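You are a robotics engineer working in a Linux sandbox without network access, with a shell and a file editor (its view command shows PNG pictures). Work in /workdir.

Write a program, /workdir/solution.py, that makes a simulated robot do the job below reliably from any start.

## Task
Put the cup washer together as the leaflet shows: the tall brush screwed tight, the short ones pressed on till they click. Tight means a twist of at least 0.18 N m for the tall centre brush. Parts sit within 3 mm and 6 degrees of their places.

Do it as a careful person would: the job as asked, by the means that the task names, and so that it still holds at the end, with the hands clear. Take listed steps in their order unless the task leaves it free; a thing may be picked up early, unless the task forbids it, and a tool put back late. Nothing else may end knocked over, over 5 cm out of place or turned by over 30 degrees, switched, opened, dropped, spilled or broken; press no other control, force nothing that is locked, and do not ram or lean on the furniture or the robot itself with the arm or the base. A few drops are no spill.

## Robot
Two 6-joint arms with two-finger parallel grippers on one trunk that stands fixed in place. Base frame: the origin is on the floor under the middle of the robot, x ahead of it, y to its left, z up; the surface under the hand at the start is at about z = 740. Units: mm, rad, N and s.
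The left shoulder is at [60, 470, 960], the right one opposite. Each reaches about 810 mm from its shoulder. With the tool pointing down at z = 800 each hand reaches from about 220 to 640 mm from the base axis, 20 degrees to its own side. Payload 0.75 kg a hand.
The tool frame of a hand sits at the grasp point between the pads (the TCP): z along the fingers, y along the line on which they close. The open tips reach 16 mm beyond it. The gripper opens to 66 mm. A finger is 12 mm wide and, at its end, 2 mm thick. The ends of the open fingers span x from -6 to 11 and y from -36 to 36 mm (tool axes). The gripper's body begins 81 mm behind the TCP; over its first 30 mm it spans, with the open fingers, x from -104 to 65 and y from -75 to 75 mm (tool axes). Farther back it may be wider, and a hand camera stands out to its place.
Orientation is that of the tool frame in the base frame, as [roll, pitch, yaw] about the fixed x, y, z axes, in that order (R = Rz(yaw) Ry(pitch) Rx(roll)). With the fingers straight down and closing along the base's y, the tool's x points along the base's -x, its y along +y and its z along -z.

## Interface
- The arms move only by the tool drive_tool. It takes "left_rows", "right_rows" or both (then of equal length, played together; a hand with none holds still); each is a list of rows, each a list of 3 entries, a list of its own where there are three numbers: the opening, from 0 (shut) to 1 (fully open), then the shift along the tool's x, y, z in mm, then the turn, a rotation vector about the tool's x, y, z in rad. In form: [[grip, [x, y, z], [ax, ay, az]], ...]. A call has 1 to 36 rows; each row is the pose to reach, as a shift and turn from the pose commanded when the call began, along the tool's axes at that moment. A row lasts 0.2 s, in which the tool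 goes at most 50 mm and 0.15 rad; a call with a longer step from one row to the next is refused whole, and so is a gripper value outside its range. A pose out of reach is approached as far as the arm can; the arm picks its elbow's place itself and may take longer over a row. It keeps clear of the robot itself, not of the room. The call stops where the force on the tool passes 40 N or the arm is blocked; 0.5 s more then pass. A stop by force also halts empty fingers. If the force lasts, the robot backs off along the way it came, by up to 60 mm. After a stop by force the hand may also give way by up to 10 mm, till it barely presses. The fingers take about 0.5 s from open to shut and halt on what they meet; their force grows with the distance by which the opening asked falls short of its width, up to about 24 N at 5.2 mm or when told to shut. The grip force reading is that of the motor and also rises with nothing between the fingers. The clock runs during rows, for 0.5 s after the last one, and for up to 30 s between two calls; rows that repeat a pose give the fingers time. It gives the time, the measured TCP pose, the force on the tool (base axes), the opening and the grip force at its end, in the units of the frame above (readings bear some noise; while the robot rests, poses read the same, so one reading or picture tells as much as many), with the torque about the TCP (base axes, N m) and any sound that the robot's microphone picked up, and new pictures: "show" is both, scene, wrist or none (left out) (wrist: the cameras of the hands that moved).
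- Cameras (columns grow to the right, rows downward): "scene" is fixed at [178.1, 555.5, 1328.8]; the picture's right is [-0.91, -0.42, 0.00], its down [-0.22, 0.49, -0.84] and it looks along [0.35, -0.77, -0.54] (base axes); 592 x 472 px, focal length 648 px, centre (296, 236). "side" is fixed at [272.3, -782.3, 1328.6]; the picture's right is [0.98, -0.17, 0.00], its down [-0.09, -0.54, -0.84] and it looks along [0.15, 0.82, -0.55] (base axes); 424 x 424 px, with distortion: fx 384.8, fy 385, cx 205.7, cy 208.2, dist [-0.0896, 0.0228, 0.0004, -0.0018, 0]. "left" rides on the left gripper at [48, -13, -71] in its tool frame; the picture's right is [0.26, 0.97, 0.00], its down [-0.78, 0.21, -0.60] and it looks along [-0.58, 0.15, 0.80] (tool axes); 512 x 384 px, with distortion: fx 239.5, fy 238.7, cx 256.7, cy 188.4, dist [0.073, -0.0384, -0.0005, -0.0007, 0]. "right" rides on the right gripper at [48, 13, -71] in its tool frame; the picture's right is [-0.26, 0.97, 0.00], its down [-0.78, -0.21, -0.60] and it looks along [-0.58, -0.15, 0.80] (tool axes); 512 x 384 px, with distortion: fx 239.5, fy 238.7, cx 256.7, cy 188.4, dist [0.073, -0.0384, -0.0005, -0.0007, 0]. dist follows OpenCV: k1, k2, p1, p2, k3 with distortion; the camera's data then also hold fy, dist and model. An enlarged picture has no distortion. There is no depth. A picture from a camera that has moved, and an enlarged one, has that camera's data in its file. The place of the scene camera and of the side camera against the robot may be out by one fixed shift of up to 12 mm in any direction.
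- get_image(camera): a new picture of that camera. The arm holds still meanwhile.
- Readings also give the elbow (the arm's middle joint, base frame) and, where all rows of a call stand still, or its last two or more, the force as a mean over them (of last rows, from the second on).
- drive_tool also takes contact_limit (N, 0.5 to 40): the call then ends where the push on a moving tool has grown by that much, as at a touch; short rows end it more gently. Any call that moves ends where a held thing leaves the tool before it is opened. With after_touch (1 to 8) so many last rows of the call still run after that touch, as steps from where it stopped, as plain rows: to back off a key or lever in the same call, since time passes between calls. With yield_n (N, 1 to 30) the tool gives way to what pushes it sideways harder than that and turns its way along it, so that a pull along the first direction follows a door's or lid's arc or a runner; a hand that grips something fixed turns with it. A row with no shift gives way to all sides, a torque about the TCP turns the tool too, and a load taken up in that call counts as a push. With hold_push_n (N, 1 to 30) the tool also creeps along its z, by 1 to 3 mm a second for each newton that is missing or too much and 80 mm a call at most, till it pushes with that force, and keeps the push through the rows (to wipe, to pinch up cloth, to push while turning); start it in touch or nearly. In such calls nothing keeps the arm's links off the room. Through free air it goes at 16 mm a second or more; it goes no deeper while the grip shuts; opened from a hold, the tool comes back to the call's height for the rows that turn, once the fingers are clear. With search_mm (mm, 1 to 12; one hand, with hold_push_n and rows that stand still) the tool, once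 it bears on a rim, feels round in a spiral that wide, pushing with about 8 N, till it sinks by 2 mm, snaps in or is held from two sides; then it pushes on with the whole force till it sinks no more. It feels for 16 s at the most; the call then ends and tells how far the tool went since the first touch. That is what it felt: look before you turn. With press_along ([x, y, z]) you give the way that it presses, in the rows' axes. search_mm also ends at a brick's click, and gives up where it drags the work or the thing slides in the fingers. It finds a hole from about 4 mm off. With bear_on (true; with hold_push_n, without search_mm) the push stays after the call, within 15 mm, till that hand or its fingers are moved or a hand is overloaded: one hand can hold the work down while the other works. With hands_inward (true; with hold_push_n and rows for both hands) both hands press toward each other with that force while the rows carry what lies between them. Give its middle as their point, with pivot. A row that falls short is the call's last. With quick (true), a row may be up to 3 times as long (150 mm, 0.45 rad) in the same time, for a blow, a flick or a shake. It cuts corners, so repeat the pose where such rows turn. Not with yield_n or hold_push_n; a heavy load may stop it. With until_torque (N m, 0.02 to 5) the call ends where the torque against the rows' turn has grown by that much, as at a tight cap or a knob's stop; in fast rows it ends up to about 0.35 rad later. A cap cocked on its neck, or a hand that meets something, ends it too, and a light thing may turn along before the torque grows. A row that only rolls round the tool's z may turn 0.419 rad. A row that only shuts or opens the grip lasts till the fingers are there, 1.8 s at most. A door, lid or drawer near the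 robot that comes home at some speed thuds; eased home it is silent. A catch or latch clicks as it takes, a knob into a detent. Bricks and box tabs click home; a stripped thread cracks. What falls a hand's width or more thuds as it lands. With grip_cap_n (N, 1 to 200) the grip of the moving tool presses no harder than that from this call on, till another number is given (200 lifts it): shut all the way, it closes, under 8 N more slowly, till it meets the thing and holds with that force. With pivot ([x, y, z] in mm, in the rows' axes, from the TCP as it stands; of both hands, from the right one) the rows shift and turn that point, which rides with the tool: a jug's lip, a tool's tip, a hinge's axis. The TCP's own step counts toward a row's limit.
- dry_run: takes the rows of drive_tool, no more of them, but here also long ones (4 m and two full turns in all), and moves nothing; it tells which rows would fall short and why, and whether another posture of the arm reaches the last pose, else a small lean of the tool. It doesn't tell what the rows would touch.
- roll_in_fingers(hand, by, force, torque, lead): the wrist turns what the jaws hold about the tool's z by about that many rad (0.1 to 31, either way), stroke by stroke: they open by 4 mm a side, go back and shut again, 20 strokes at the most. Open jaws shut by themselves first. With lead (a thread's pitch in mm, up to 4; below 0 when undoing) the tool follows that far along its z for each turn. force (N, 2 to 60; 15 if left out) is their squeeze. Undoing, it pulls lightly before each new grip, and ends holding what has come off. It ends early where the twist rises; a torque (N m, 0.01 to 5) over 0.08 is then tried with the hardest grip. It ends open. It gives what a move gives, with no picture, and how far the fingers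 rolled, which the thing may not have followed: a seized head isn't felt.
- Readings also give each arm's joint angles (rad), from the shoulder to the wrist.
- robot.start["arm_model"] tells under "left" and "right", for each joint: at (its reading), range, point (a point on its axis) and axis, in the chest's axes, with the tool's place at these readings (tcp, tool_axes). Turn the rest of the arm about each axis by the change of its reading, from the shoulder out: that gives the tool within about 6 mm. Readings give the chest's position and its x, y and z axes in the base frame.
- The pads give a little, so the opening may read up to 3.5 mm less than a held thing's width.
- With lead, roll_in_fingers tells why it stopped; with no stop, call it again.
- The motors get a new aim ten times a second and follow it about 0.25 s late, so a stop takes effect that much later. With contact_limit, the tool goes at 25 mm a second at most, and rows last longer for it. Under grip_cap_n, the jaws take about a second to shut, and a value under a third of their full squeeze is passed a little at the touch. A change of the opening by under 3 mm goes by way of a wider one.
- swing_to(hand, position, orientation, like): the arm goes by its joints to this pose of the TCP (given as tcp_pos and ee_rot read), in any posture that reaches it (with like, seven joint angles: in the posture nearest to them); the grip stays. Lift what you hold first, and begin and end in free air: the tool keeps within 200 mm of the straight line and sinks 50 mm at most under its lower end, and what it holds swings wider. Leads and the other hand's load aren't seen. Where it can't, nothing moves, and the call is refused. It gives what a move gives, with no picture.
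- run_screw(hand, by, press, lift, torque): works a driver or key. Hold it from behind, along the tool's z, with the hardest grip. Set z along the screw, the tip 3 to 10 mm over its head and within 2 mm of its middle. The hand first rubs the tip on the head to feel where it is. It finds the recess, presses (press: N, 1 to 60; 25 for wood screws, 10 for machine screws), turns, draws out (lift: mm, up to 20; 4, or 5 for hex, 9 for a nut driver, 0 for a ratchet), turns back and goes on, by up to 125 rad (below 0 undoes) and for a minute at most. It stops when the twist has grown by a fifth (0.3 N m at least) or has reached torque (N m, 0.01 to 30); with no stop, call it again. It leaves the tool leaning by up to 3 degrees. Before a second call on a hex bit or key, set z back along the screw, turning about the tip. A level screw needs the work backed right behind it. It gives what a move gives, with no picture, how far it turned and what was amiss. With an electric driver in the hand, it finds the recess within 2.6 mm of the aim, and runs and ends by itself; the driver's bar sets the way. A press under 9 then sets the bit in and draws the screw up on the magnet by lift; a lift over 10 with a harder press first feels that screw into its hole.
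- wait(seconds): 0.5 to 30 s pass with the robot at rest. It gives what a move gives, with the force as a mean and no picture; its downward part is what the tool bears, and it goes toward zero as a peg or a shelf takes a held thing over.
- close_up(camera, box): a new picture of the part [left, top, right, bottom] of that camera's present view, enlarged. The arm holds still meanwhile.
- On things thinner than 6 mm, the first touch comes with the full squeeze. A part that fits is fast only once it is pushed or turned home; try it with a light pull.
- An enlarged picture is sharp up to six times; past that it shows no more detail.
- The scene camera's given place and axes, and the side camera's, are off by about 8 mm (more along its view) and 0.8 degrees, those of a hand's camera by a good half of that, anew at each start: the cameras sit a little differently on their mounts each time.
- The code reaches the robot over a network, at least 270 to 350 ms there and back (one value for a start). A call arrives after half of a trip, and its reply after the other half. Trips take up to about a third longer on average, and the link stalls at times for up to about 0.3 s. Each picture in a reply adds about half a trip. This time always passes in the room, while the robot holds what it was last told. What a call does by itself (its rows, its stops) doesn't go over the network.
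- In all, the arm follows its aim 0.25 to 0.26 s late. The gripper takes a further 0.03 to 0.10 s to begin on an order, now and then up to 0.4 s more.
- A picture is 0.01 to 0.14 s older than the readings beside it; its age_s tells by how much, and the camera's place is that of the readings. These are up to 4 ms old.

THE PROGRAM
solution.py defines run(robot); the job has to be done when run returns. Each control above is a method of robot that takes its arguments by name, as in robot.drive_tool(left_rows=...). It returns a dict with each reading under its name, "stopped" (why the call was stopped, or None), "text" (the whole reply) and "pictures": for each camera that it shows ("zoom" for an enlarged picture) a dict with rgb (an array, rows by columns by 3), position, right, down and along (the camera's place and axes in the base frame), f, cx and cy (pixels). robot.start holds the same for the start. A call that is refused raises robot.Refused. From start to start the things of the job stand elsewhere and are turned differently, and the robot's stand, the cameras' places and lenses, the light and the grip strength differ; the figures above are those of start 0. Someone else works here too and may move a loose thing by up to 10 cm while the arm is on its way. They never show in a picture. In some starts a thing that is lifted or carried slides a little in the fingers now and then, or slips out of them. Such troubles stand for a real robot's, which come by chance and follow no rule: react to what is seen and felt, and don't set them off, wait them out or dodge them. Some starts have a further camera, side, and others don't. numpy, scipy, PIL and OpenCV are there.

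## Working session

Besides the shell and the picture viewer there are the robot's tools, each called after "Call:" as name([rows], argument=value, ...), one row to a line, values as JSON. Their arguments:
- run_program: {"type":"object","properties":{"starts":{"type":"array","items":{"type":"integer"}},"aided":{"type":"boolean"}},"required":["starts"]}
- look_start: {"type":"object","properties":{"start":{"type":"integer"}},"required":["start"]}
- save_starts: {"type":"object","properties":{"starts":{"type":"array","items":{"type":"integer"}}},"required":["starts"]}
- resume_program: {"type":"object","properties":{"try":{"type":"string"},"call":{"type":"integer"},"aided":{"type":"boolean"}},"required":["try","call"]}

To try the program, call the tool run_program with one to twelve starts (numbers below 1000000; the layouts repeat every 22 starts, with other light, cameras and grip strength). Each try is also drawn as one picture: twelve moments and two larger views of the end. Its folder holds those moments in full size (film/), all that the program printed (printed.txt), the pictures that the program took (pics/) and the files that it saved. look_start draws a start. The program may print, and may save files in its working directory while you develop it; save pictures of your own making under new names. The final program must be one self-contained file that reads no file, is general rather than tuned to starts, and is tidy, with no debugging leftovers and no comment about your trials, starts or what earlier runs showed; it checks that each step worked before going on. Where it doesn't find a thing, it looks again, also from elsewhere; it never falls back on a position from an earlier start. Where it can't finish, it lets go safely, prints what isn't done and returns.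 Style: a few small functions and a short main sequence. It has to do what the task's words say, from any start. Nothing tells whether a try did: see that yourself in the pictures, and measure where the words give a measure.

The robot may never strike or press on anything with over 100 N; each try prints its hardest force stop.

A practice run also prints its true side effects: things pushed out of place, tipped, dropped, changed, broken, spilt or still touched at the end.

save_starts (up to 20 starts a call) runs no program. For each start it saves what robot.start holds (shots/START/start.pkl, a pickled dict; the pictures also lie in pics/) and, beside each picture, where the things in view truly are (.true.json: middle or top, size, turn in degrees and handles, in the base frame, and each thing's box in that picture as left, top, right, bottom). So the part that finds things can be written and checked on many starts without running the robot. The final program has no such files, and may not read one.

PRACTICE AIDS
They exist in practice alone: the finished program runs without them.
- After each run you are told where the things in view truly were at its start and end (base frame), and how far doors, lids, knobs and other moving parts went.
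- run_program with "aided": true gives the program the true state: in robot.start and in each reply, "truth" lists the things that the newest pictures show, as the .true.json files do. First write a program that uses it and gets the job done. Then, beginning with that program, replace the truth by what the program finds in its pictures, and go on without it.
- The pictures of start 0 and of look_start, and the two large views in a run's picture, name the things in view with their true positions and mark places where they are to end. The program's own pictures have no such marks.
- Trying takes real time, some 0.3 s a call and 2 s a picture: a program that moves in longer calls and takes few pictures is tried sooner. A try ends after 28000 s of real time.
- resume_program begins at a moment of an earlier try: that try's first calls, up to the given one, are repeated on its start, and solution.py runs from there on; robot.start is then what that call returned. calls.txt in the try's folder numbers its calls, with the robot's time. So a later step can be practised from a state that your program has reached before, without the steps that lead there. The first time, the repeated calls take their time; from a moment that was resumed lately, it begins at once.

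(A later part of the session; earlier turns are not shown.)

```bash
cd /workdir && cat dev/p2_see.py
```

```text
# ------------------------------------------------------------------- parts

NOTHING, BLUE, METAL, DARK, DARK_BRISTLE, PALE_BRISTLE, HOLE = range(7)
PINS = np.array([[54, 0], [0, 54], [-54, 0], [0, -54]])

# Each part is a set of upright tubes: x, y, inner radius, outer radius, bottom, top, material.
SHAPES = {kind: np.array(tubes, float) for kind, tubes in {
    "foot": [(0, 0, 0, 85, 13.5, 14, METAL), (0, 0, 0, 83, 13.6, 16, METAL), (0, 0, 0, 3.8, 16, 32.5, METAL)]
    + [(*p, 0, 5, 16, 35, METAL) for p in PINS] + [(*p, 0, 3, 30, 37, METAL) for p in PINS],
    "pan": [(0, 0, 76, 80, 0, 18, BLUE), (0, 0, 0, 76, 0, 4, BLUE)] + [(*p, 0, 6, 0, 4, HOLE) for p in [*PINS, (0, 0)]],
    "ring": [(0, 0, 50.8, 56.8, 0, 12, BLUE)]
    + [(*p, 7.5, 11.5, 0, 12, BLUE) for p in PINS] + [(*p, 0, 7.5, 0, 12, HOLE) for p in PINS],
    "tall": [(0, 0, 0, 12, 0, 20, BLUE), (0, 0, 0, 26, 18, 120, PALE_BRISTLE),
             (0, 0, 0, 13.7, 125, 145.5, BLUE), (0, 0, 0, 12.2, 140, 147, BLUE)],
    "short": [(0, 0, 0, 11, 0, 24, DARK), (0, 0, 0, 18.5, 24, 88, DARK_BRISTLE), (0, 0, 0, 10, 92, 96, DARK),
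              (0, 0, 0, 6.5, 96, 113.3, DARK), (0, 0, 0, 3.8, 110, 116, DARK)],
}.items()}

# How far a part may be from where it is first taken to be: along and about its x, y and z.
FLAT = 20, 20, .3, .003, .003, .2
UPRIGHT = 20, 20, 6, .005, .005, .01
ANYHOW = 20, 20, 20, .2, .2, .2


class Part(Unknown):
    """A part at one place; once moved, it becomes a new Part."""

    def __init__(self, kind, T, spread=FLAT, tubes=None):
        super().__init__(spread)
        self.kind, self.guess, self.tubes = kind, T, SHAPES[kind] if tubes is None else tubes

    @property
    def T(self):
        return self.guess @ nudge(self.x)

    @property
    def middle(self):
        return apply(self.T, self.tubes[:, 5].max() / 2 * Z)

    @property
    def lying(self):
        return self.T[2, 2] < .8

    def distance(self, points):
        """How far each point is from the part, its hollows counted as solid."""
        p = apply(inv(self.T), points)[..., None, :]
        x, y, _, radius, low, high, _ = self.tubes.T
        return np.maximum(np.hypot(p[..., 0] - x, p[..., 1] - y) - radius, np.maximum(low - p[..., 2], p[..., 2] - high)).min(-1)

    def gap(self, points):
        """How far each point is from the part, as seen from above."""
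        spine = apply(self.T, np.linspace(.15, .85, 4)[:, None] * self.tubes[:, 5].max() * Z)
        radius = (norm(self.tubes[:, :2], axis=1) + self.tubes[:, 3]).max()
        return norm(points[..., None, :2] - spine[:, :2], axis=-1).min(-1) - radius


def finger_points(width, side):
    """Corners of one finger's cross sections, in the tool frame."""
    z = np.linspace(16, -81, 13)
    rear, front, depth = (np.interp(-z, [-16, 0, 45, 81], sizes)
                          for sizes in ([-6, -7, -14, -20], [6, 8, 17, 22], [2, 9, 33, 42]))
    return np.vstack([np.c_[x, side * (width / 2 + y), z] for x in (rear, front) for y in (0 * z, depth)])


@lru_cache
def hand_points(width):
    """Points on the fingers, the gripper's body with its camera, and the wrist."""
    body = product(np.linspace(-104, 70, 8), np.linspace(-75, 75, 7), (-78, -115))
    wrist = product((-45, 0, 45), (-45, 0, 45), (-150, -190, -230))
    return np.vstack([finger_points(width, -1), finger_points(width, 1), *body, *wrist])


def tube_span(origin, rays, radius):
    a = (rays[..., :2]**2).sum(-1) + 1e-12
    b = (origin * rays[..., :2]).sum(-1)
    square = b * b - a * ((origin**2).sum(-1) - radius**2)
    root = np.sqrt(np.where(square > 0, square, np.nan))
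    return (-b - root) / a, (-b + root) / a


def cast(origin, rays, parts):
    """Depth and material of the first part that each ray meets."""
    depth, material = np.full(len(rays), np.inf), np.zeros(len(rays), int)
    for part in parts:
        tubes, o, d = part.tubes, apply(inv(part.T), origin), (rays @ part.T[:3, :3])[:, None]
        ends = (tubes[:, 4:6].T[:, None] - o[2]) / (d[..., 2] + 1e-12)
        enter, leave = tube_span(o[:2] - tubes[:, :2], d, tubes[:, 3])
        enter, leave = np.maximum(enter, ends.min(0)), np.minimum(leave, ends.max(0))
        bore_in, bore_out = tube_span(o[:2] - tubes[:, :2], d, tubes[:, 2])
        hit = np.where((bore_in < enter) & (enter < bore_out), bore_out, enter)
        for k in np.flatnonzero(tubes[:, 6] == HOLE):
            hit = np.where((enter[:, [k]] - 1e-6 < hit) & (hit < leave[:, [k]]), leave[:, [k]], hit)
        hit = np.where((0 < hit) & (hit < leave - 1e-6), hit, np.inf)
        material = np.where(hit.min(1) < depth, tubes[hit.argmin(1), 6].astype(int), material)
        depth = np.minimum(depth, hit.min(1))
    return depth, material


def outline(part, view):
    """Points on a part's rims and flanks, in its own frame, and the edges' directions there."""
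    eye, rows = apply(inv(part.T), view.T[:3, 3]), []
    for x, y, inner, outer, low, high, material in part.tubes:
        step = np.clip(5 * norm(eye - [x, y, high]) / view.f, outer / 20, outer / 3)
        for r, z in product({inner, outer} - {0}, (low, high)):
            a = np.arange(0, 2 * np.pi, step / r)
            rows.append(np.c_[x + r * np.cos(a), y + r * np.sin(a), z + 0 * a, -np.sin(a), np.cos(a), 0 * a])
        away = np.hypot(eye[0] - x, eye[1] - y)
        for side in (-1, 1) if away > outer and material != HOLE else ():
            a = np.arctan2(eye[1] - y, eye[0] - x) + side * np.arccos(outer / away)
            rows += [[x + outer * np.cos(a), y + outer * np.sin(a), z, *Z] for z in np.arange(low, high - 2, 1.5 * step)]
    return np.hsplit(np.vstack(rows), 2)


# ---------------------------------------------------------------- pictures

Edges = namedtuple("Edges", "points pixels normal strength share sought", defaults=(None,) * 3)


def sample(image, pixels):
    flat = pixels.astype(np.float32).reshape(len(pixels), -1, 2)
    return np.float32(cv2.remap(image, flat, None, cv2.INTER_LINEAR)).reshape(pixels.shape[:-1] + image.shape[2:])


def shades(rgb):
    """How blue, how green (the table), how light a grey and how dark a colour is, each from 0 to 1."""
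    r, g, b = np.moveaxis(np.log(rgb + np.float32(4)), -1, 0)
    light, tinge = (r + g + b) / 3, g - (r + b) / 2
    blue = np.clip((b - r - tinge - .15) / .25, 0, 1)
    green = np.clip((np.minimum(tinge, g - r) - .06) / .08, 0, 1) * (1 - blue)
    grey = 1 - blue - green
    return blue, green, grey * np.clip((light - 3.3) / .3, 0, 1), grey * np.clip((4.9 - light) / 1.4, 0, 1)


class View(Unknown):
    """A hand camera's picture, optionally enlarged about a ball in space."""

    def __init__(self, arm, centre=None, radius=0):
        super().__init__([.4] * 3 + [.0015] * 3)
        self.arm, self.q, self.edges = arm, arm.joints(), {}
        self.place()
        self.sway = np.array([twist(self.back @ arm.eye(self.q, arm.x + d)) for d in np.diag(arm.spread / 10)]).T
        self.sway /= arm.spread / 10
        picture = arm.robot.close_up(camera=arm.name, box=self.box(centre, radius))["pictures"]["zoom"]
        self.f, self.centre = picture["f"], np.array([picture["cx"], picture["cy"]]) - .5
        self.rgb = cv2.GaussianBlur(np.array(picture["rgb"], np.uint8), (0, 0), .8)
        self.open = np.ones(self.rgb.shape[:2], np.uint8)
        for side in (-1, 1):
            corners = apply(inv(arm.mount @ nudge(arm.x[10:])), finger_points(arm.width(), side))
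            cv2.fillConvexPoly(self.open, cv2.convexHull(np.int32(self.pixels(corners))), 0)
        self.open = cv2.erode(self.open, np.ones((9, 9)))

    def box(self, centre, radius):
        lens = self.arm.robot.start["pictures"][self.arm.name]
        size = np.array(lens["rgb"].shape[1::-1])
        if centre is None:
            return [0, 0, *size.tolist()]
        x, y, z = apply(self.back, centre)
        half = size / 2 * np.clip(2 * radius * lens["f"] / z / size[1], .25, 1)
        middle = np.clip(np.array([x, y]) / z * lens["f"] + size / 2, half, size - half)
        return np.r_[middle - half, middle + half].round().tolist()

    def place(self):
        self.T = self.arm.eye(self.q, self.arm.x) @ nudge(self.x)
        self.back = inv(self.T)

    def pixels(self, points):
        return points[..., :2] / np.maximum(points[..., 2:], 3) * self.f + self.centre

    def rays(self, pixels):
        return np.c_[(pixels - self.centre) / self.f, np.ones(len(pixels))] @ self.T[:3, :3].T

    def shades_at(self, points):
        """The shades seen toward points in space, and whether each point is in sight."""
        pixels = self.pixels(apply(self.back, points))
        return shades(sample(self.rgb, pixels)), sample(self.open, pixels)


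def visible_edges(view, part, parts, creases):
    """Outline points in sight: their pixels, outward normals, and the materials before and behind."""
    points, along = outline(part, view)
    seen = apply(view.back @ part.T, points)
    pixels = view.pixels(seen)
    normal = (view.pixels(apply(view.back @ part.T, points + .01 * along)) - pixels)[:, ::-1] * [1, -1] + 1e-12
    normal /= norm(normal, axis=1)[:, None]
    hair = normal * .05 * view.f / seen[:, 2:]
    (near, fore), (far, back) = (cast(view.T[:3, 3], view.rays(pixels + s * hair), parts) for s in (-1, 1))
    flip = far < near
    normal[flip] *= -1
    fore, back = np.where(flip, [back, fore], [fore, back])
    sharp = np.where(fore == back, creases & (fore < DARK), (fore <= DARK) | (fore == DARK_BRISTLE) & (back < DARK))
    keep = (np.abs(np.minimum(near, far) - seen[:, 2]) < 4) & sharp & (sample(view.open, pixels) > 0)
    return [a[keep] for a in (points, pixels, normal, fore, back)]


def likeness(rgb, fore, back):
    """How well the colours 3 px before and behind each step of a line suit an edge's materials."""
    blue, green, grey, dark = shades(rgb)
    inner, outer, neutral = np.s_[:, :-6], np.s_[:, 6:], 1 - blue - green
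    change = np.log((rgb[inner] + 4) / (rgb[outer] + 4))
    fore, back = fore[:, None], back[:, None]
    return np.select(
        [(fore == BLUE) & (back == BLUE), fore == BLUE, fore == DARK_BRISTLE, back == BLUE,
         (fore == METAL) & (back == NOTHING), back == DARK_BRISTLE, fore == DARK],
        [blue[inner] * blue[outer], (blue[inner] - blue[outer]) * np.maximum(green + grey, back > BLUE)[outer],
         dark[inner] - dark[outer], blue[outer] - blue[inner], green[outer] - green[inner],
         neutral[inner] * np.minimum(2 * change.mean(2), 1),
         np.minimum(neutral, (210 - rgb[..., 1]) / 80)[inner] * np.minimum(2 * norm(change, axis=2), 1)],
        neutral[inner])


def match(view, part, parts, reach):
    """Seek the part's edges in a picture, up to reach (mm) from where they are expected."""
    points, pixels, normal, fore, back = visible_edges(view, part, parts, reach <= 3)
    view.edges.pop(part, None)
    if len(points) < 8:
        return
    span = max(2, reach * view.f / norm(part.middle - view.T[:3, 3]))
    steps = np.arange(-int(span) - 4, int(span) + 5)
    line = pixels[:, None] + steps[:, None] * normal[:, None]
    rgb = sum(sample(view.rgb, line + normal[:, None, ::-1] * [s, -s]) for s in (-1.5, 0, 1.5)) / 3
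    sight = sample(view.open, line)
    fits = likeness(rgb, fore, back) * sight[:, :-6] * sight[:, 6:]
    slope = norm(rgb[:, 2:] - rgb[:, :-2], axis=2)
    left, peak, right = slope[:, 1:-3], slope[:, 2:-2], slope[:, 3:-1]
    score = fits * (fits > .25) * (peak >= left) * (peak > right) * (peak > 4) * np.sqrt(peak)
    best = np.arange(len(line)), (score * np.exp(-.5 * (steps[3:-3] / span)**2)).argmax(1)
    shift = steps[3:-3] + .5 * (right - left) / np.maximum(2 * peak - left - right, 1e-6)
    share = (fore != back) * np.where(fore == DARK_BRISTLE, .5, 1)
    edges = points, pixels + shift[best][:, None] * normal, normal, score[best], share
    view.edges[part] = Edges(*(a[score[best] > 0] for a in edges), share.sum())


def misfit(view, part):
    """Pixel errors of the matched edges, and how they change with the arm, the view and the part."""
    points, pixels, normal = view.edges[part][:3]
    M = view.back @ part.T
    seen = apply(M, points)
    pull = np.c_[normal, -(normal * seen[:, :2]).sum(1) / seen[:, 2]] * view.f / seen[:, 2:]
    by_view, local = -np.c_[pull, np.cross(seen, pull)], pull @ M[:3, :3]
    slopes = {view.arm: by_view @ view.sway, view: by_view, part: np.c_[local, np.cross(points, local)]}
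    return ((view.pixels(seen) - pixels) * normal).sum(1), slopes


def adjust(tolerances, free):
    """One robust least-squares step on the free unknowns; tolerances gives each view's, in pixels."""
    ends = np.cumsum([len(u.x) for u in free])
    slots = {u: np.arange(end - len(u.x), end) for u, end in zip(free, ends)}
    x, spread = np.concatenate([u.x for u in free]), np.concatenate([u.spread for u in free])
    prior = 1 / (spread**2 + x**2 / 9)
    H, g = np.diag(prior), prior * x
    for view, tolerance in tolerances.items():
        for part in view.edges:
            error, slopes = misfit(view, part)
            used = [u for u in slopes if u in slots]
            if used:
                J, at = np.hstack([slopes[u] for u in used]), np.concatenate([slots[u] for u in used])
                weight = (30 if view.edges[part].strength is None else .25) / (tolerance + error**2 / tolerance)**2
                H[np.ix_(at, at)] += J.T @ (J * weight[:, None])
                g[at] += J.T @ (weight * error)
    step = np.linalg.solve(H, -g)
    for u in free:
        u.x += step[slots[u]]
    for view in tolerances:
        view.place()


def fit(views, parts, others=(), reaches=(8, 5, 3, 1.5), also=(), earlier=()):
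    """Draw parts, and any further unknowns, onto their edges in the views."""
    for reach in reaches:
        for view, part in product(views, parts):
            match(view, part, [*parts, *others], reach)
        for share in (1, .6, .35):
            tolerances = {view: max(.5, share * reach * view.f / 250) for view in views}
            adjust({**dict.fromkeys(earlier, .5), **tolerances}, [*parts, *also])


def support(views, part):
    """The share of a part's outline that the views bear out."""
    hits, asked = 0, 10
    for view in (view for view in views if part in view.edges):
        error = misfit(view, part)[0] * norm(part.middle - view.T[:3, 3]) / view.f
        hits, asked = hits + np.exp(-error**2 / 2) @ view.edges[part].share, asked + view.edges[part].sought
    return hits / asked


# ----------------------------------------------------------- finding things

CELL = 4
GRID = np.mgrid[160:840:CELL, -520:400:CELL, 0:1][..., 0].transpose(1, 2, 0) + TABLE * Z


def overhead(views, height):
    """Mean shades that the views see at a height over each cell of the table, and how many see it."""
    total, count = 0, 0
    for view in views:
        seen, sight = view.shades_at(GRID + height * Z)
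        total, count = total + seen * sight, count + np.float32(sight)
    return np.float32(total / np.maximum(count, 1)), count


def band_mean(image, known, inner, outer, unseen):
    """The image's mean over a ring about each cell; cells out of sight count as the unseen value."""
    r = CELL * np.hypot(*np.mgrid[-26:27, -26:27])
    kernel = np.float32((inner <= r) & (r <= outer))
    return cv2.filter2D(np.where(known, image, np.float32(unseen)), -1, kernel / kernel.sum())


def spot_flat(views, kind):
    """The likeliest place of the foot, the pan or the ring, and its score from 0 to 1."""
    (blue, green, _, _), count = overhead(views, {"foot": 15, "pan": 12, "ring": 8}[kind])
    known = count > 0
    if kind == "foot":
        score = (1 - band_mean(blue + green, known, 0, 80, .7))**4 * band_mean(blue + green, known, 90, 104, .2)
    elif kind == "pan":
        score = band_mean(blue, known, 0, 78, .3) - band_mean(1 - green, known, 86, 100, .5) / 2
    else:
        score = band_mean(blue, known, 50, 58, .2) - band_mean(1 - green, known, 0, 38, .5)
    return GRID[np.unravel_index(score.argmax(), score.shape)], score.max()


def bare_table(views):
    """The cells where the table itself shows."""
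    (_, green, _, _), count = overhead(views, 0)
    return ndimage.binary_opening(green * count > np.minimum(1.5, .4 + count / 4), iterations=2)


def spot_brushes(views, kind):
    """Likely poses of a kind of brush: first standing, then lying."""
    blue, green, _, dark = np.stack([overhead(views, height)[0] for height in range(0, 152, 8)], 1)
    body, blue = (ndimage.gaussian_filter(v, (0, 1.3, 1.3)) for v in (dark if kind == "short" else 1 - blue - green, blue))
    mark = body**3 if kind == "short" else blue
    mark = np.maximum(mark - ndimage.gaussian_filter(mark, (0, 7, 7)), 0)
    on_table = ndimage.distance_transform_edt(~bare_table(views)) * CELL < 40
    length, radius = SHAPES[kind][:, [5, 3]].max(0)
    marked = (-.2, 0, .2) if kind == "short" else (-.43, .43, .43)
    lying = [pose((radius + 35 * np.cos(tilt)) * Z, rot(heading * Z) @ rot(tilt * Y))
             for heading in np.arange(24) * np.pi / 12 for tilt in (1.25, 1.57)]

    def along(volume, T, shares):
        steps = np.rint(apply(T, np.outer(shares, length * Z)) / [-CELL, -CELL, 8]).astype(int)
        return np.prod([np.roll(volume[z], (x, y), (0, 1)) + .05 for x, y, z in steps], 0)

    for poses in ([pose((length / 2 + 4) * Z)], lying):
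        scores = np.array([on_table * along(body, T, (-.2, .2)) * along(mark, T, marked) for T in poses])
        for _ in range(9 if kind == "short" else 3):
            k, *cell = np.unravel_index(scores.argmax(), scores.shape)
            T = pose(GRID[tuple(cell)]) @ poses[k] @ pose(-length / 2 * Z)
            yield T, scores.max()
            scores[:, Part(kind, T).gap(GRID) < 12] = 0


def find_turn(views, part, others):
    """The part turned about its axis to where its holes or pins match the pictures best."""
    angles, scores = np.linspace(0, np.pi / 2, 18, endpoint=False), np.zeros(18)
    for view in [view for view in views if view.edges.pop(part, None)]:
        for k, angle in enumerate(angles):
            turned = Part(part.kind, part.T @ spin(angle))
            match(view, turned, [turned, *others], 3)
            if turned in view.edges:
                edges = view.edges.pop(turned)
                scores[k] += edges.strength[norm(edges.points[:, None, :2] - PINS, axis=2).min(1) < 12].sum()
    phase = np.angle(np.maximum(scores - scores.mean(), 0) @ np.exp(4j * angles))
    return Part(part.kind, part.T @ spin(phase / 4), part.spread)


def calibrate(arms, views):
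    """Learn the arms' errors from how the pan and the ring appear in many views."""
    marks = []
    for kind in ("pan", "ring"):
        spots = {view: place for view in views for place, score in [spot_flat([view], kind)] if score > .55}
        if spots:
            marks.append(Part(kind, pose(np.median(list(spots.values()), 0)), [50, 50, .3, .003, .003, .2]))
        for view, place in spots.items():
            pixel = view.pixels(apply(view.back, place + 10 * Z))
            view.edges[marks[-1]] = np.array([10 * Z] * 2), np.array([pixel] * 2), np.eye(2)
    for tolerance in (40, 30, 20, 12, 8, 6, 6):
        adjust(dict.fromkeys(views, tolerance), marks + arms)
    fit(views, marks, reaches=(12, 8, 5), also=arms + views)
    marks = [find_turn(views, mark, ()) for mark in marks]
    fit(views, marks, also=arms + views)
    return marks


def find_flat(views, kind, others):
    place, score = spot_flat(views, kind)
    if score < .3:
        return []
    part = Part(kind, pose(place))
    fit(views, [part], others, (10, 6))
    part = find_turn(views, part, others)
    fit(views, [part], others)
    return [part]


def find_brushes(views, kind, count, others):
    """The brushes whose outlines the views bear out best."""
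    guesses, found = [], []
    for T, _ in spot_brushes(views, kind, 10 if kind == "short" else 3):
        if T[2, 2] > .8:
            guesses.append(Part(kind, T, UPRIGHT))
        else:
            end_for_end = pose(SHAPES[kind][:, 5].max() * Z, rot(np.pi * X))
            guesses += [Part(kind, M, ANYHOW) for M in (T, T @ end_for_end)]
    for part in guesses:
        fit(views, [part], others, (12, 8, 5, 3, 1.5))
    for part in sorted(guesses, key=lambda part: -support(views, part)):
        apart = all(other.distance(part.middle) > 12 for other in [*others, *found])
        if apart and support(views, part) > .2:
            found.append(part)
    return found[:count]
```

```bash
cd /workdir && cat solution.py dev/spy.py dev/off.py dev/build.py; cat tmp/t.py tmp/t2.py tmp/t3.py tmp/t4.py
```

```text
import sys
sys.path.insert(0,'/workdir/dev')
import spy,build
exec(build.source())
SURVEY=[(320,250,-.4,.35,0),(450,250,-1.1,.45,0),(650,250,-1,.4,0),(690,150,0,.2,.8),(560,140,-1.2,.3,0),(420,100,-1.2,.45,0),(290,130,-.7,.25,0),(330,20,.9,.3,0),(370,-40,0,.1,-1.2),(370,-140,0,.3,-2.2),(350,-100,-.7,.5,-1),(500,-140,0,.5,0),(400,-10,0,.6,.3),(560,-80,0,.3,1),(520,60,0,.1,2),(370,-10,0,.15,1.5)]
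def run(robot):
    robot=spy.Spy(robot)
    arms=[Arm(robot,n) for n in('left','right')]
    for a in arms: a.swing(a.rest_pose())
    for a in arms:
        for x,y,swerve,tilt,roll in SURVEY:
            T=a.viewpoint(np.array([x,a.side*(y+40)-40,TABLE]),swerve,tilt,roll,300)
            if T is None: print('no',x,y);continue
            a.go(T,35);View(a);print(a.name,T[:3,3].round(),(a.hand()-T)[:3,3].round(1),a.joints().round(2))
        a.go(a.rest_pose(),35)
"""Dev wrapper: records calls, replays them."""
import pickle,sys,glob,cv2,numpy as np,time
class Spy:
    def __init__(s,robot):
        s.r=robot;s.start=robot.start;s.Refused=robot.Refused;s.f=open('calls.pkl','wb');pickle.dump(robot.start,s.f);s.n=0;s.truth=robot.start.get('truth');s.t=0
        sys.stdout=open('out.txt','w',buffering=1)
    def __getattr__(s,name):
        def call(**kw):
            try: r=getattr(s.r,name)(**kw)
            except s.Refused as e:
                print('REFUSED',name,e);pickle.dump((name,kw,str(e)),s.f);raise
            s.n+=1;s.truth=r.get('truth') or s.truth;s.t=r.get('t',s.t)
            c=dict(r);c['pictures']={k:{a:b for a,b in p.items() if a!='rgb'} for k,p in (r.get('pictures') or {}).items()}
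            pickle.dump((name,kw,c),s.f);s.f.flush()
            x=[l for l in r['text'].split('\n') if not l.startswith(('t:','left_','right_','chest','left joints','right joints'))]
            if x and name not in('close_up','get_image'): print('   #%d t=%s'%(s.n,r.get('t')),*x)
            return r
        return call
def load(run):
    f=open(run+'/calls.pkl','rb');start=pickle.load(f);calls=[]
    zs=sorted(glob.glob(run+'/pics/*_zoom.png'),key=lambda n:int(n.split('/')[-1].split('_')[0]));k=0
    while 1:
        try: c=pickle.load(f)
        except EOFError: break
        if isinstance(c[2],dict) and 'zoom' in c[2]['pictures']: c[2]['pictures']['zoom']['file']=zs[k] if k<len(zs) else None;k+=1
        calls.append(c)
    return start,calls
class End(BaseException): pass
class Replay:
    class Refused(Exception): pass
    def __init__(s,run):
        s.start,s.calls=load(run);s.n=0;s.truth=s.start.get('truth');s.t=0
    def __getattr__(s,name):
        def call(**kw):
            while s.n<len(s.calls) and s.calls[s.n][0]=='get_image' and name!='get_image': s.n+=1
            if s.n>=len(s.calls) or s.calls[s.n][0]!=name: raise End(f'{s.n} {name}')
            r=s.calls[s.n][2];s.n+=1
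            if isinstance(r,str): raise s.Refused(r)
            r=dict(r);s.truth=r.get('truth') or s.truth;s.t=r.get('t',s.t)
            if 'zoom' in r['pictures']: r['pictures']={'zoom':dict(r['pictures']['zoom'],rgb=cv2.imread(r['pictures']['zoom']['file'])[...,::-1])}
            return r
        return call
import sys;sys.path[:0]=['/workdir/dev','/workdir/tools']
import build,spy,time,pickle;from mont import mont
exec(build.code())
np.set_printoptions(precision=2,suppress=True,linewidth=200)
NAMES={'cup washer foot':'foot','splash pan':'pan','tie ring':'ring','tall centre brush':'tall','short side brush':'short'}
def survey(run):
    R=spy.Replay(run);arms={n:Arm(R,n) for n in('left','right')};V=[];T={}
    for n,(name,kw,r) in enumerate(R.calls):
        for t in r.get('truth') or []:
            if t['name'] in NAMES: T[tuple(t['centre'])]=t
        if name!='close_up': last=r;continue
        a=arms[kw['camera']];a.reply=last;R.n=n;V.append(View(a));V[-1].p=r['pictures']['zoom']
    return list(arms.values()),V,list(T.values())
def draw(view,z=1):
    im=cv2.resize((view.rgb[...,::-1]*(.6+.4*view.open[...,None])).clip(0,255).astype(np.uint8),None,fx=z,fy=z,interpolation=cv2.INTER_CUBIC)
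    for part in view.edges:
        e=misfit(view,part)[0];uv=view.pixels(apply(view.back@part.T,view.edges[part][0]))
        for p,r in zip(uv,e): cv2.circle(im,tuple(np.int32((p+.5)*z)),1,(0,255,0) if abs(r)<1 else (0,0,255),-1)
    return im

def crop(v,m,r=100,z=3,n=300):
    c=apply(v.back,m.middle);uv=v.pixels(c);h=r*v.f/c[2];im=draw(v,z)
    return cv2.resize(cv2.getRectSubPix(im,(int(2*h*z),int(2*h*z)),tuple(uv*z)),(n,n),interpolation=cv2.INTER_AREA)
def best(V,m,n): return sorted([v for v in V if m in v.edges],key=lambda v:-v.edges[m][5])[:n]
import glob
def source(): return ''.join(open(f).read() for f in sorted(glob.glob('/workdir/dev/p[0-9]_*.py')))
def code():
    import linecache
    s=source();linecache.cache['core']=(len(s),None,s.splitlines(True),'core');return compile(s,'core','exec')
exec(open('dev/off.py').read())
for st in map(int,sys.argv[1:]):
    arms,V,T=survey(f'runs/014_start{st}');t0=time.time()
    M=calibrate(arms,V);print('start',st,round(time.time()-t0))
    p,s=spot_flat(V,'foot');f=Part('foot',pose(p));fit(V,[f],M,(10,6));f=find_turn(V,f,M);M.append(f);fit(V,M,reaches=(4,3,1.5),also=arms+V)
    for m in M:
        t=[t for t in T if NAMES[t['name']]==m.kind][0]
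        print(' ',m.kind,(m.middle-t['centre']),round((np.degrees(np.arctan2(m.T[1,0],m.T[0,0]))-t['yaw']+45)%90-45,1),np.round(support(V,m),2),round(spot_flat(V,m.kind)[1],2))
    for a in arms: print('  ',np.degrees(a.x[:10]),a.x[10:13],np.degrees(a.x[13:]))
    print('  view',np.array([v.x for v in V if v.edges]).std(0)*[1,1,1,57,57,57])
    pickle.dump(([a.x for a in arms],[v.x for v in V],[(m.kind,m.T) for m in M]),open(f'tmp/cal{st}.pkl','wb'))

def crop(v,m,r=100,z=3):
    c=apply(v.back,m.middle);uv=v.pixels(c);h=r*v.f/c[2];im=draw(v,z)
    return cv2.resize(cv2.getRectSubPix(im,(int(2*h*z),int(2*h*z)),tuple(uv*z)),(380,380),interpolation=cv2.INTER_AREA)
best=lambda m,n:sorted([v for v in V if m in v.edges],key=lambda v:-v.edges[m][4])[:n]
mont([crop(v,M[2]) for v in best(M[2],8)]+[crop(v,M[0]) for v in best(M[0],2)]+[crop(v,M[1],80) for v in best(M[1],2)],'tmp/a.png',4)
exec(open('dev/off.py').read())
def calibrated(st):
    arms,V,T=survey(f'runs/014_start{st}');ax,vx,M=pickle.load(open(f'tmp/cal{st}.pkl','rb'))
    for a,x in zip(arms,ax): a.x=x
    for v,x in zip(V,vx): v.x=x;v.place()
    return arms,V,T,[Part(*m) for m in M]
if __name__=='__main__':
  ims=[]
  for st in (7,9,11,18):
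    arms,V,T,M=calibrated(st)
    for h in (0,20,60,136):
        s,c=overhead(V,h);im=np.uint8(255*np.dstack([s[0],s[1]*.5,s[3]]).clip(0,1))
        if h==0: im=np.uint8(255*np.dstack([sum(g*k for v in V for (b,g,_,_),k in [v.shades_at(GRID)])/3]*3).clip(0,1))
        ims.append(cv2.resize(im[::-1,::-1],None,fx=1.7,fy=1.7))
  mont(ims,'tmp/a.png',4)
src=open('tmp/t2.py').read();exec(src[:src.index('if __name__')])
for st in map(int,sys.argv[1:]):
    arms,V,T,M=calibrated(st);t0=time.time();print('start',st)
    off=M[1].middle-[t for t in T if 'ring' in t['name']][0]['centre']
    for kind in('tall','short'):
        TT=np.array([t['centre'] for t in T if NAMES[t['name']]==kind])
        for k,(P,s) in enumerate(spot_brushes(V,kind)):
            for M2 in [P]+[P@pose(SHAPES[kind][:,5].max()*Z,rot(np.pi*X))]*int(P[2,2]<.8):
                p=Part(kind,M2,UPRIGHT if P[2,2]>.8 else ANYHOW);m0=p.middle;fit(V,[p],M,(12,8,5,3,1.5));d=p.middle-off-TT;d=d[norm(d,axis=1).argmin()]
                if norm(d)<20 or support(V,p)>.25: print('  ',kind,k,m0.round(),'%.3f'%s,d.round(1),p.T[:3,2],'sup %.2f'%support(V,p),sum(p in v.edges for v in V))
                if kind=='tall' and k==0: tall=p
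                for v in V: v.edges.pop(p,None)
        M.append(tall)
    print(round(time.time()-t0))
src=open('tmp/t2.py').read();exec(src[:src.index('if __name__')])
arms,V,T,M=calibrated(7);C=list(spot_brushes(V,'short'));ims=[]
for k in (0,2,9):
    P=C[k][0];p=Part('short',P,UPRIGHT if P[2,2]>.8 else ANYHOW);fit(V,[p],M,(12,8,5,3,1.5));ims+=[crop(v,p,70) for v in best(V,p,10)[::2]]
mont(ims,'tmp/a.png',5)
```

View /workdir/start0/pics/000_scene.png

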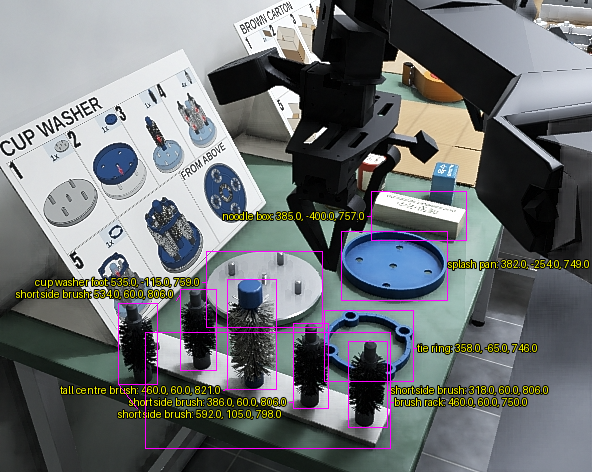

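Call:
run_program(starts=[7,11,9,13,4,15], aided=true)

```text
start 7: the program ran to its end; ended at 227 s after 87 calls; force stops 0; side effects: none; picture: runs/015_start7/film.png
truly, at the start (base frame, mm): cup washer foot middle [485.0, -65.0, 759.0], turned -90.0 degrees; splash pan middle [326.0, -200.0, 749.0], turned -70.0 degrees; tie ring middle [308.0, -15.0, 746.0], turned -45.0 degrees; tall centre brush middle [410.0, 110.0, 821.0], turned 90.0 degrees; short side brush middle [276.0, 136.0, 806.0], turned 27.0 degrees; short side brush middle [336.0, 110.0, 806.0], turned 90.0 degrees; short side brush middle [484.0, 127.0, 806.0], turned -21.0 degrees; short side brush middle [573.0, 26.0, 760.0], turned -165.0 degrees; brush rack middle [410.0, 110.0, 750.0], turned -90.0 degrees; noodle box middle [335.0, -350.0, 757.0], turned -2.0 degrees
truly, at the end (base frame, mm): cup washer foot middle [485.0, -65.0, 759.0], turned -90.0 degrees; splash pan middle [326.0, -200.0, 749.0], turned -70.0 degrees; tie ring middle [308.0, -15.0, 746.0], turned -45.0 degrees; tall centre brush middle [410.0, 110.0, 821.0], turned 90.0 degrees; short side brush middle [276.0, 136.0, 806.0], turned 27.0 degrees; short side brush middle [336.0, 110.0, 806.0], turned 90.0 degrees; short side brush middle [484.0, 127.0, 806.0], turned -21.0 degrees; short side brush middle [573.0, 26.0, 760.0], turned -165.0 degrees; broth pack middle [315.0, -445.0, 772.0], turned -84.0 degrees; kimchi jar middle [450.0, -440.0, 770.0], turned -90.0 degrees; brown carton left wall middle [400.0, -590.0, 748.0], turned to 2.0 degrees (shut 90.0, open 0.0); brown carton left bottom flap middle [310.0, -590.0, 748.0], turned to 0.0 degrees (shut 90.0, open 0.0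); noodle box middle [335.0, -350.0, 757.0], turned -2.0 degrees; brown carton middle [400.0, -625.0, 742.0], turned -90.0 degrees; brown carton front bottom flap middle [306.0, -625.0, 742.0], turned to 0.0 degrees (shut 90.0, open 0.0); brown carton left top flap middle [490.0, -590.0, 748.0], turned to 0.0 degrees (shut 90.0, open 0.0)
truly, parts that move: brown carton left wall turns from 90 (shut) to 0 (open) degrees: 2 at the start, 2 to 2 on the way, 2 at the end; brown carton left bottom flap turns from 90 (shut) to 0 (open) degrees: 0 at the start, 0 to 0 on the way, 0 at the end; brown carton front bottom flap turns from 90 (shut) to 0 (open) degrees: 0 at the start, 0 to 0 on the way, 0 at the end; brown carton left top flap turns from 90 (shut) to 0 (open) degrees: 0 at the start, 0 to 0 on the way, 0 at the end; brown carton front top flap turns from 90 (shut) to 0 (open) degrees: 0 at the start, 0 to 0 on the way, 0 at the end

start 11: the program ran to its end; ended at 223 s after 87 calls; force stops 0; side effects: none; picture: runs/015_start11/film.png
truly, at the start (base frame, mm): cup washer foot middle [535.0, -115.0, 759.0], turned -90.0 degrees; splash pan middle [383.0, -250.0, 749.0], turned -77.0 degrees; tie ring middle [358.0, -65.0, 746.0], turned -45.0 degrees; tall centre brush middle [460.0, 60.0, 821.0], turned 90.0 degrees; short side brush middle [293.0, 105.0, 798.0], turned 158.0 degrees; short side brush middle [386.0, 60.0, 806.0], turned 90.0 degrees; short side brush middle [544.0, -21.0, 772.0], turned 36.0 degrees; short side brush middle [613.0, 74.0, 806.0], turned 75.0 degrees; brush rack middle [460.0, 60.0, 750.0], turned -90.0 degrees; noodle box middle [385.0, -400.0, 757.0], turned -2.0 degrees; broth pack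 middle [365.0, -495.0, 772.0], turned -84.0 degrees
truly, at the end (base frame, mm): cup washer foot middle [535.0, -115.0, 759.0], turned -90.0 degrees; splash pan middle [383.0, -250.0, 749.0], turned -77.0 degrees; tie ring middle [358.0, -65.0, 746.0], turned -45.0 degrees; tall centre brush middle [460.0, 60.0, 821.0], turned 90.0 degrees; short side brush middle [293.0, 105.0, 798.0], turned 158.0 degrees; short side brush middle [386.0, 60.0, 806.0], turned 90.0 degrees; short side brush middle [544.0, -21.0, 772.0], turned 36.0 degrees; short side brush middle [613.0, 74.0, 806.0], turned 75.0 degrees; broth pack middle [365.0, -495.0, 772.0], turned -84.0 degrees; noodle box middle [385.0, -400.0, 757.0], turned -2.0 degrees; kimchi jar middle [500.0, -490.0, 770.0], turned -90.0 degrees; brown carton left bottom flap middle [360.0, -640.0, 748.0], turned to 0.0 degrees (shut 90.0, open 0.0); brown carton left wall middle [450.0, -640.0, 748.0], turned to 2.0 degrees (shut 90.0, open 0.0); mustard tub middle [535.0, -400.0, 760.0], turned -90.0 degrees; brown carton front bottom flap middle [356.0, -675.0, 742.0], turned to 0.0 degrees (shut 90.0, open 0.0); brown carton middle [450.0, -675.0, 742.0], turned -90.0 degrees
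truly, parts that move: brown carton left bottom flap turns from 90 (shut) to 0 (open) degrees: 0 at the start, 0 to 0 on the way, 0 at the end; brown carton left wall turns from 90 (shut) to 0 (open) degrees: 2 at the start, 2 to 2 on the way, 2 at the end; brown carton front bottom flap turns from 90 (shut) to 0 (open) degrees: 0 at the start, 0 to 0 on the way, 0 at the end; brown carton left top flap turns from 90 (shut) to 0 (open) degrees: 0 at the start, 0 to 0 on the way, 0 at the end; brown carton front top flap turns from 90 (shut) to 0 (open) degrees: 0 at the start, 0 to 0 on the way, 0 at the end

start 9: the program ran to its end; ended at 225 s after 87 calls; force stops 0; side effects: none; picture: runs/015_start9/film.png
truly, at the start (base frame, mm): cup washer foot middle [526.0, -33.0, 759.0], turned -92.0 degrees; splash pan middle [375.0, -140.0, 749.0], turned -78.0 degrees; tie ring middle [348.0, 40.0, 746.0], turned -1.0 degrees; tall centre brush middle [499.0, 172.0, 821.0], turned 94.0 degrees; short side brush middle [292.0, 200.0, 798.0], turned -67.0 degrees; short side brush middle [401.0, 180.0, 806.0], turned -41.0 degrees; short side brush middle [515.0, 94.0, 798.0], turned 173.0 degrees; short side brush middle [713.0, 179.0, 798.0], turned 48.0 degrees; brush rack middle [460.0, 160.0, 750.0], turned -90.0 degrees; noodle box middle [385.0, -300.0, 757.0], turned -2.0 degrees; broth pack middle [365.0, -395.0, 772.0], turned -84.0 degrees
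truly, at the end (base frame, mm): cup washer foot middle [526.0, -33.0, 759.0], turned -92.0 degrees; splash pan middle [375.0, -140.0, 749.0], turned -78.0 degrees; tie ring middle [348.0, 40.0, 746.0], turned -1.0 degrees; tall centre brush middle [499.0, 172.0, 821.0], turned 94.0 degrees; short side brush middle [292.0, 200.0, 798.0], turned -67.0 degrees; short side brush middle [401.0, 180.0, 806.0], turned -41.0 degrees; short side brush middle [515.0, 94.0, 798.0], turned 173.0 degrees; short side brush middle [713.0, 179.0, 798.0], turned 48.0 degrees; broth pack middle [365.0, -395.0, 772.0], turned -84.0 degrees; brown carton left bottom flap middle [360.0, -540.0, 748.0], turned to 0.0 degrees (shut 90.0, open 0.0); brown carton left wall middle [450.0, -540.0, 748.0], turned to 2.0 degrees (shut 90.0, open 0.0); brown carton front bottom flap middle [356.0, -575.0, 742.0], turned to 0.0 degrees (shut 90.0, open 0.0); kimchi jar middle [500.0, -390.0, 770.0], turned -90.0 degrees; noodle box middle [385.0, -300.0, 757.0], turned -2.0 degrees; brown carton left top flap middle [540.0, -540.0, 748.0], turned to 0.0 degrees (shut 90.0, open 0.0); brown carton front top flap middle [544.0, -575.0, 742.0], turned to 0.0 degrees (shut 90.0, open 0.0)
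truly, parts that move: brown carton left bottom flap turns from 90 (shut) to 0 (open) degrees: 0 at the start, 0 to 0 on the way, 0 at the end; brown carton left wall turns from 90 (shut) to 0 (open) degrees: 2 at the start, 2 to 2 on the way, 2 at the end; brown carton front bottom flap turns from 90 (shut) to 0 (open) degrees: 0 at the start, 0 to 0 on the way, 0 at the end; brown carton left top flap turns from 90 (shut) to 0 (open) degrees: 0 at the start, 0 to 0 on the way, 0 at the end; brown carton front top flap turns from 90 (shut) to 0 (open) degrees: 0 at the start, 0 to 0 on the way, 0 at the end

start 13: the program ran to its end; ended at 222 s after 87 calls; force stops 0; side effects: none; picture: runs/015_start13/film.png
truly, at the start (base frame, mm): cup washer foot middle [472.0, -93.0, 759.0], turned -80.0 degrees; splash pan middle [325.0, -190.0, 749.0], turned -78.0 degrees; tie ring middle [273.0, 14.0, 746.0], turned -91.0 degrees; tall centre brush middle [398.0, 127.0, 821.0], turned 89.0 degrees; short side brush middle [275.0, 152.0, 806.0], turned -57.0 degrees; short side brush middle [324.0, 128.0, 806.0], turned 89.0 degrees; short side brush middle [542.0, 60.0, 798.0], turned 130.0 degrees; short side brush middle [540.0, 125.0, 806.0], turned 89.0 degrees; noodle box middle [335.0, -350.0, 757.0], turned -2.0 degrees; mustard tub middle [485.0, -350.0, 760.0], turned -90.0 degrees; brush rack middle [398.0, 127.0, 750.0], turned -91.0 degrees; broth pack middle [315.0, -445.0, 772.0], turned -84.0 degrees; kimchi jar middle [450.0, -440.0, 770.0], turned -90.0 degrees; cup washer leaflet middle [690.0, -113.0, 873.0], turned -90.0 degrees
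truly, at the end (base frame, mm): cup washer foot middle [472.0, -93.0, 759.0], turned -80.0 degrees; splash pan middle [325.0, -190.0, 749.0], turned -78.0 degrees; tie ring middle [273.0, 14.0, 746.0], turned -91.0 degrees; tall centre brush middle [398.0, 127.0, 821.0], turned 89.0 degrees; short side brush middle [275.0, 152.0, 806.0], turned -57.0 degrees; short side brush middle [324.0, 128.0, 806.0], turned 89.0 degrees; short side brush middle [542.0, 60.0, 798.0], turned 130.0 degrees; short side brush middle [540.0, 125.0, 806.0], turned 89.0 degrees; broth pack middle [315.0, -445.0, 772.0], turned -84.0 degrees; kimchi jar middle [450.0, -440.0, 770.0], turned -90.0 degrees; brown carton left wall middle [400.0, -590.0, 748.0], turned to 2.0 degrees (shut 90.0, open 0.0); brown carton left bottom flap middle [310.0, -590.0, 748.0], turned to 0.0 degrees (shut 90.0, open 0.0); noodle box middle [335.0, -350.0, 757.0], turned -2.0 degrees; brown carton middle [400.0, -625.0, 742.0], turned -90.0 degrees; brown carton front bottom flap middle [306.0, -625.0, 742.0], turned to 0.0 degrees (shut 90.0, open 0.0); brown carton left top flap middle [490.0, -590.0, 748.0], turned to 0.0 degrees (shut 90.0, open 0.0)
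truly, parts that move: brown carton left wall turns from 90 (shut) to 0 (open) degrees: 2 at the start, 2 to 2 on the way, 2 at the end; brown carton left bottom flap turns from 90 (shut) to 0 (open) degrees: 0 at the start, 0 to 0 on the way, 0 at the end; brown carton left top flap turns from 90 (shut) to 0 (open) degrees: 0 at the start, 0 to 0 on the way, 0 at the end; brown carton front bottom flap turns from 90 (shut) to 0 (open) degrees: 0 at the start, 0 to 0 on the way, 0 at the end; brown carton front top flap turns from 90 (shut) to 0 (open) degrees: 0 at the start, 0 to 0 on the way, 0 at the end

start 4: the program ran to its end; ended at 227 s after 87 calls; force stops 0; side effects: none; picture: runs/015_start4/film.png
truly, at the start (base frame, mm): cup washer foot middle [535.0, -15.0, 759.0], turned -90.0 degrees; splash pan middle [402.0, -168.0, 749.0], turned -83.0 degrees; tie ring middle [358.0, 35.0, 746.0], turned -45.0 degrees; tall centre brush middle [460.0, 160.0, 821.0], turned 90.0 degrees; short side brush middle [318.0, 160.0, 806.0], turned 90.0 degrees; short side brush middle [381.0, 201.0, 798.0], turned -119.0 degrees; short side brush middle [520.0, 210.0, 798.0], turned 176.0 degrees; short side brush middle [543.0, 136.0, 806.0], turned 85.0 degrees; brush rack middle [460.0, 160.0, 750.0], turned -90.0 degrees; noodle box middle [385.0, -300.0, 757.0], turned -2.0 degrees; mustard tub middle [535.0, -300.0, 760.0], turned -90.0 degrees; broth pack middle [365.0, -395.0, 772.0], turned -84.0 degrees; kimchi jar middle [500.0, -390.0, 770.0], turned -90.0 degrees; cup washer leaflet middle [745.0, -21.0, 873.0], turned -89.0 degrees
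truly, at the end (base frame, mm): cup washer foot middle [535.0, -15.0, 759.0], turned -90.0 degrees; splash pan middle [402.0, -168.0, 749.0], turned -83.0 degrees; tie ring middle [358.0, 35.0, 746.0], turned -45.0 degrees; tall centre brush middle [460.0, 160.0, 821.0], turned 90.0 degrees; short side brush middle [318.0, 160.0, 806.0], turned 90.0 degrees; short side brush middle [381.0, 201.0, 798.0], turned -119.0 degrees; short side brush middle [520.0, 210.0, 798.0], turned 176.0 degrees; short side brush middle [543.0, 136.0, 806.0], turned 85.0 degrees; broth pack middle [365.0, -395.0, 772.0], turned -84.0 degrees; brown carton left bottom flap middle [360.0, -540.0, 748.0], turned to 0.0 degrees (shut 90.0, open 0.0); brown carton left wall middle [450.0, -540.0, 748.0], turned to 2.0 degrees (shut 90.0, open 0.0); brown carton front bottom flap middle [356.0, -575.0, 742.0], turned to 0.0 degrees (shut 90.0, open 0.0); kimchi jar middle [500.0, -390.0, 770.0], turned -90.0 degrees; brown carton middle [450.0, -575.0, 742.0], turned -90.0 degrees; noodle box middle [385.0, -300.0, 757.0], turned -2.0 degrees; brown carton left top flap middle [540.0, -540.0, 748.0], turned to 0.0 degrees (shut 90.0, open 0.0)
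truly, parts that move: brown carton left bottom flap turns from 90 (shut) to 0 (open) degrees: 0 at the start, 0 to 0 on the way, 0 at the end; brown carton left wall turns from 90 (shut) to 0 (open) degrees: 2 at the start, 2 to 2 on the way, 2 at the end; brown carton left top flap turns from 90 (shut) to 0 (open) degrees: 0 at the start, 0 to 0 on the way, 0 at the end; brown carton back bottom flap turns from 90 (shut) to 0 (open) degrees: 0 at the start, 0 to 0 on the way, 0 at the end; brown carton front bottom flap turns from 90 (shut) to 0 (open) degrees: 0 at the start, 0 to 0 on the way, 0 at the end; brown carton front top flap turns from 90 (shut) to 0 (open) degrees: 0 at the start, 0 to 0 on the way, 0 at the end

start 15: the program ran to its end; ended at 231 s after 87 calls; force stops 0; side effects: none; picture: runs/015_start15/film.png
truly, at the start (base frame, mm): cup washer foot middle [545.0, -80.0, 759.0], turned -89.0 degrees; splash pan middle [374.0, -201.0, 749.0], turned -84.0 degrees; tie ring middle [358.0, -15.0, 746.0], turned -45.0 degrees; tall centre brush middle [460.0, 110.0, 821.0], turned 90.0 degrees; short side brush middle [276.0, 142.0, 798.0], turned -21.0 degrees; short side brush middle [386.0, 110.0, 806.0], turned 90.0 degrees; short side brush middle [534.0, 110.0, 806.0], turned 90.0 degrees; short side brush middle [602.0, 110.0, 806.0], turned 90.0 degrees; brush rack middle [460.0, 110.0, 750.0], turned -90.0 degrees; noodle box middle [385.0, -350.0, 757.0], turned -2.0 degrees
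truly, at the end (base frame, mm): cup washer foot middle [545.0, -80.0, 759.0], turned -89.0 degrees; splash pan middle [374.0, -201.0, 749.0], turned -84.0 degrees; tie ring middle [358.0, -15.0, 746.0], turned -45.0 degrees; tall centre brush middle [460.0, 110.0, 821.0], turned 90.0 degrees; short side brush middle [276.0, 142.0, 798.0], turned -21.0 degrees; short side brush middle [386.0, 110.0, 806.0], turned 90.0 degrees; short side brush middle [534.0, 110.0, 806.0], turned 90.0 degrees; short side brush middle [602.0, 110.0, 806.0], turned 90.0 degrees; broth pack middle [365.0, -445.0, 772.0], turned -84.0 degrees; kimchi jar middle [500.0, -440.0, 770.0], turned -90.0 degrees; brown carton left bottom flap middle [360.0, -590.0, 748.0], turned to 0.0 degrees (shut 90.0, open 0.0); noodle box middle [385.0, -350.0, 757.0], turned -2.0 degrees; brown carton left wall middle [450.0, -590.0, 748.0], turned to 2.0 degrees (shut 90.0, open 0.0); brown carton front bottom flap middle [356.0, -625.0, 742.0], turned to 0.0 degrees (shut 90.0, open 0.0); brown carton middle [450.0, -625.0, 742.0], turned -90.0 degrees; mustard tub middle [535.0, -350.0, 760.0], turned -90.0 degrees
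truly, parts that move: brown carton left bottom flap turns from 90 (shut) to 0 (open) degrees: 0 at the start, 0 to 0 on the way, 0 at the end; brown carton left wall turns from 90 (shut) to 0 (open) degrees: 2 at the start, 2 to 2 on the way, 2 at the end; brown carton front bottom flap turns from 90 (shut) to 0 (open) degrees: 0 at the start, 0 to 0 on the way, 0 at the end; brown carton left top flap turns from 90 (shut) to 0 (open) degrees: 0 at the start, 0 to 0 on the way, 0 at the end
```

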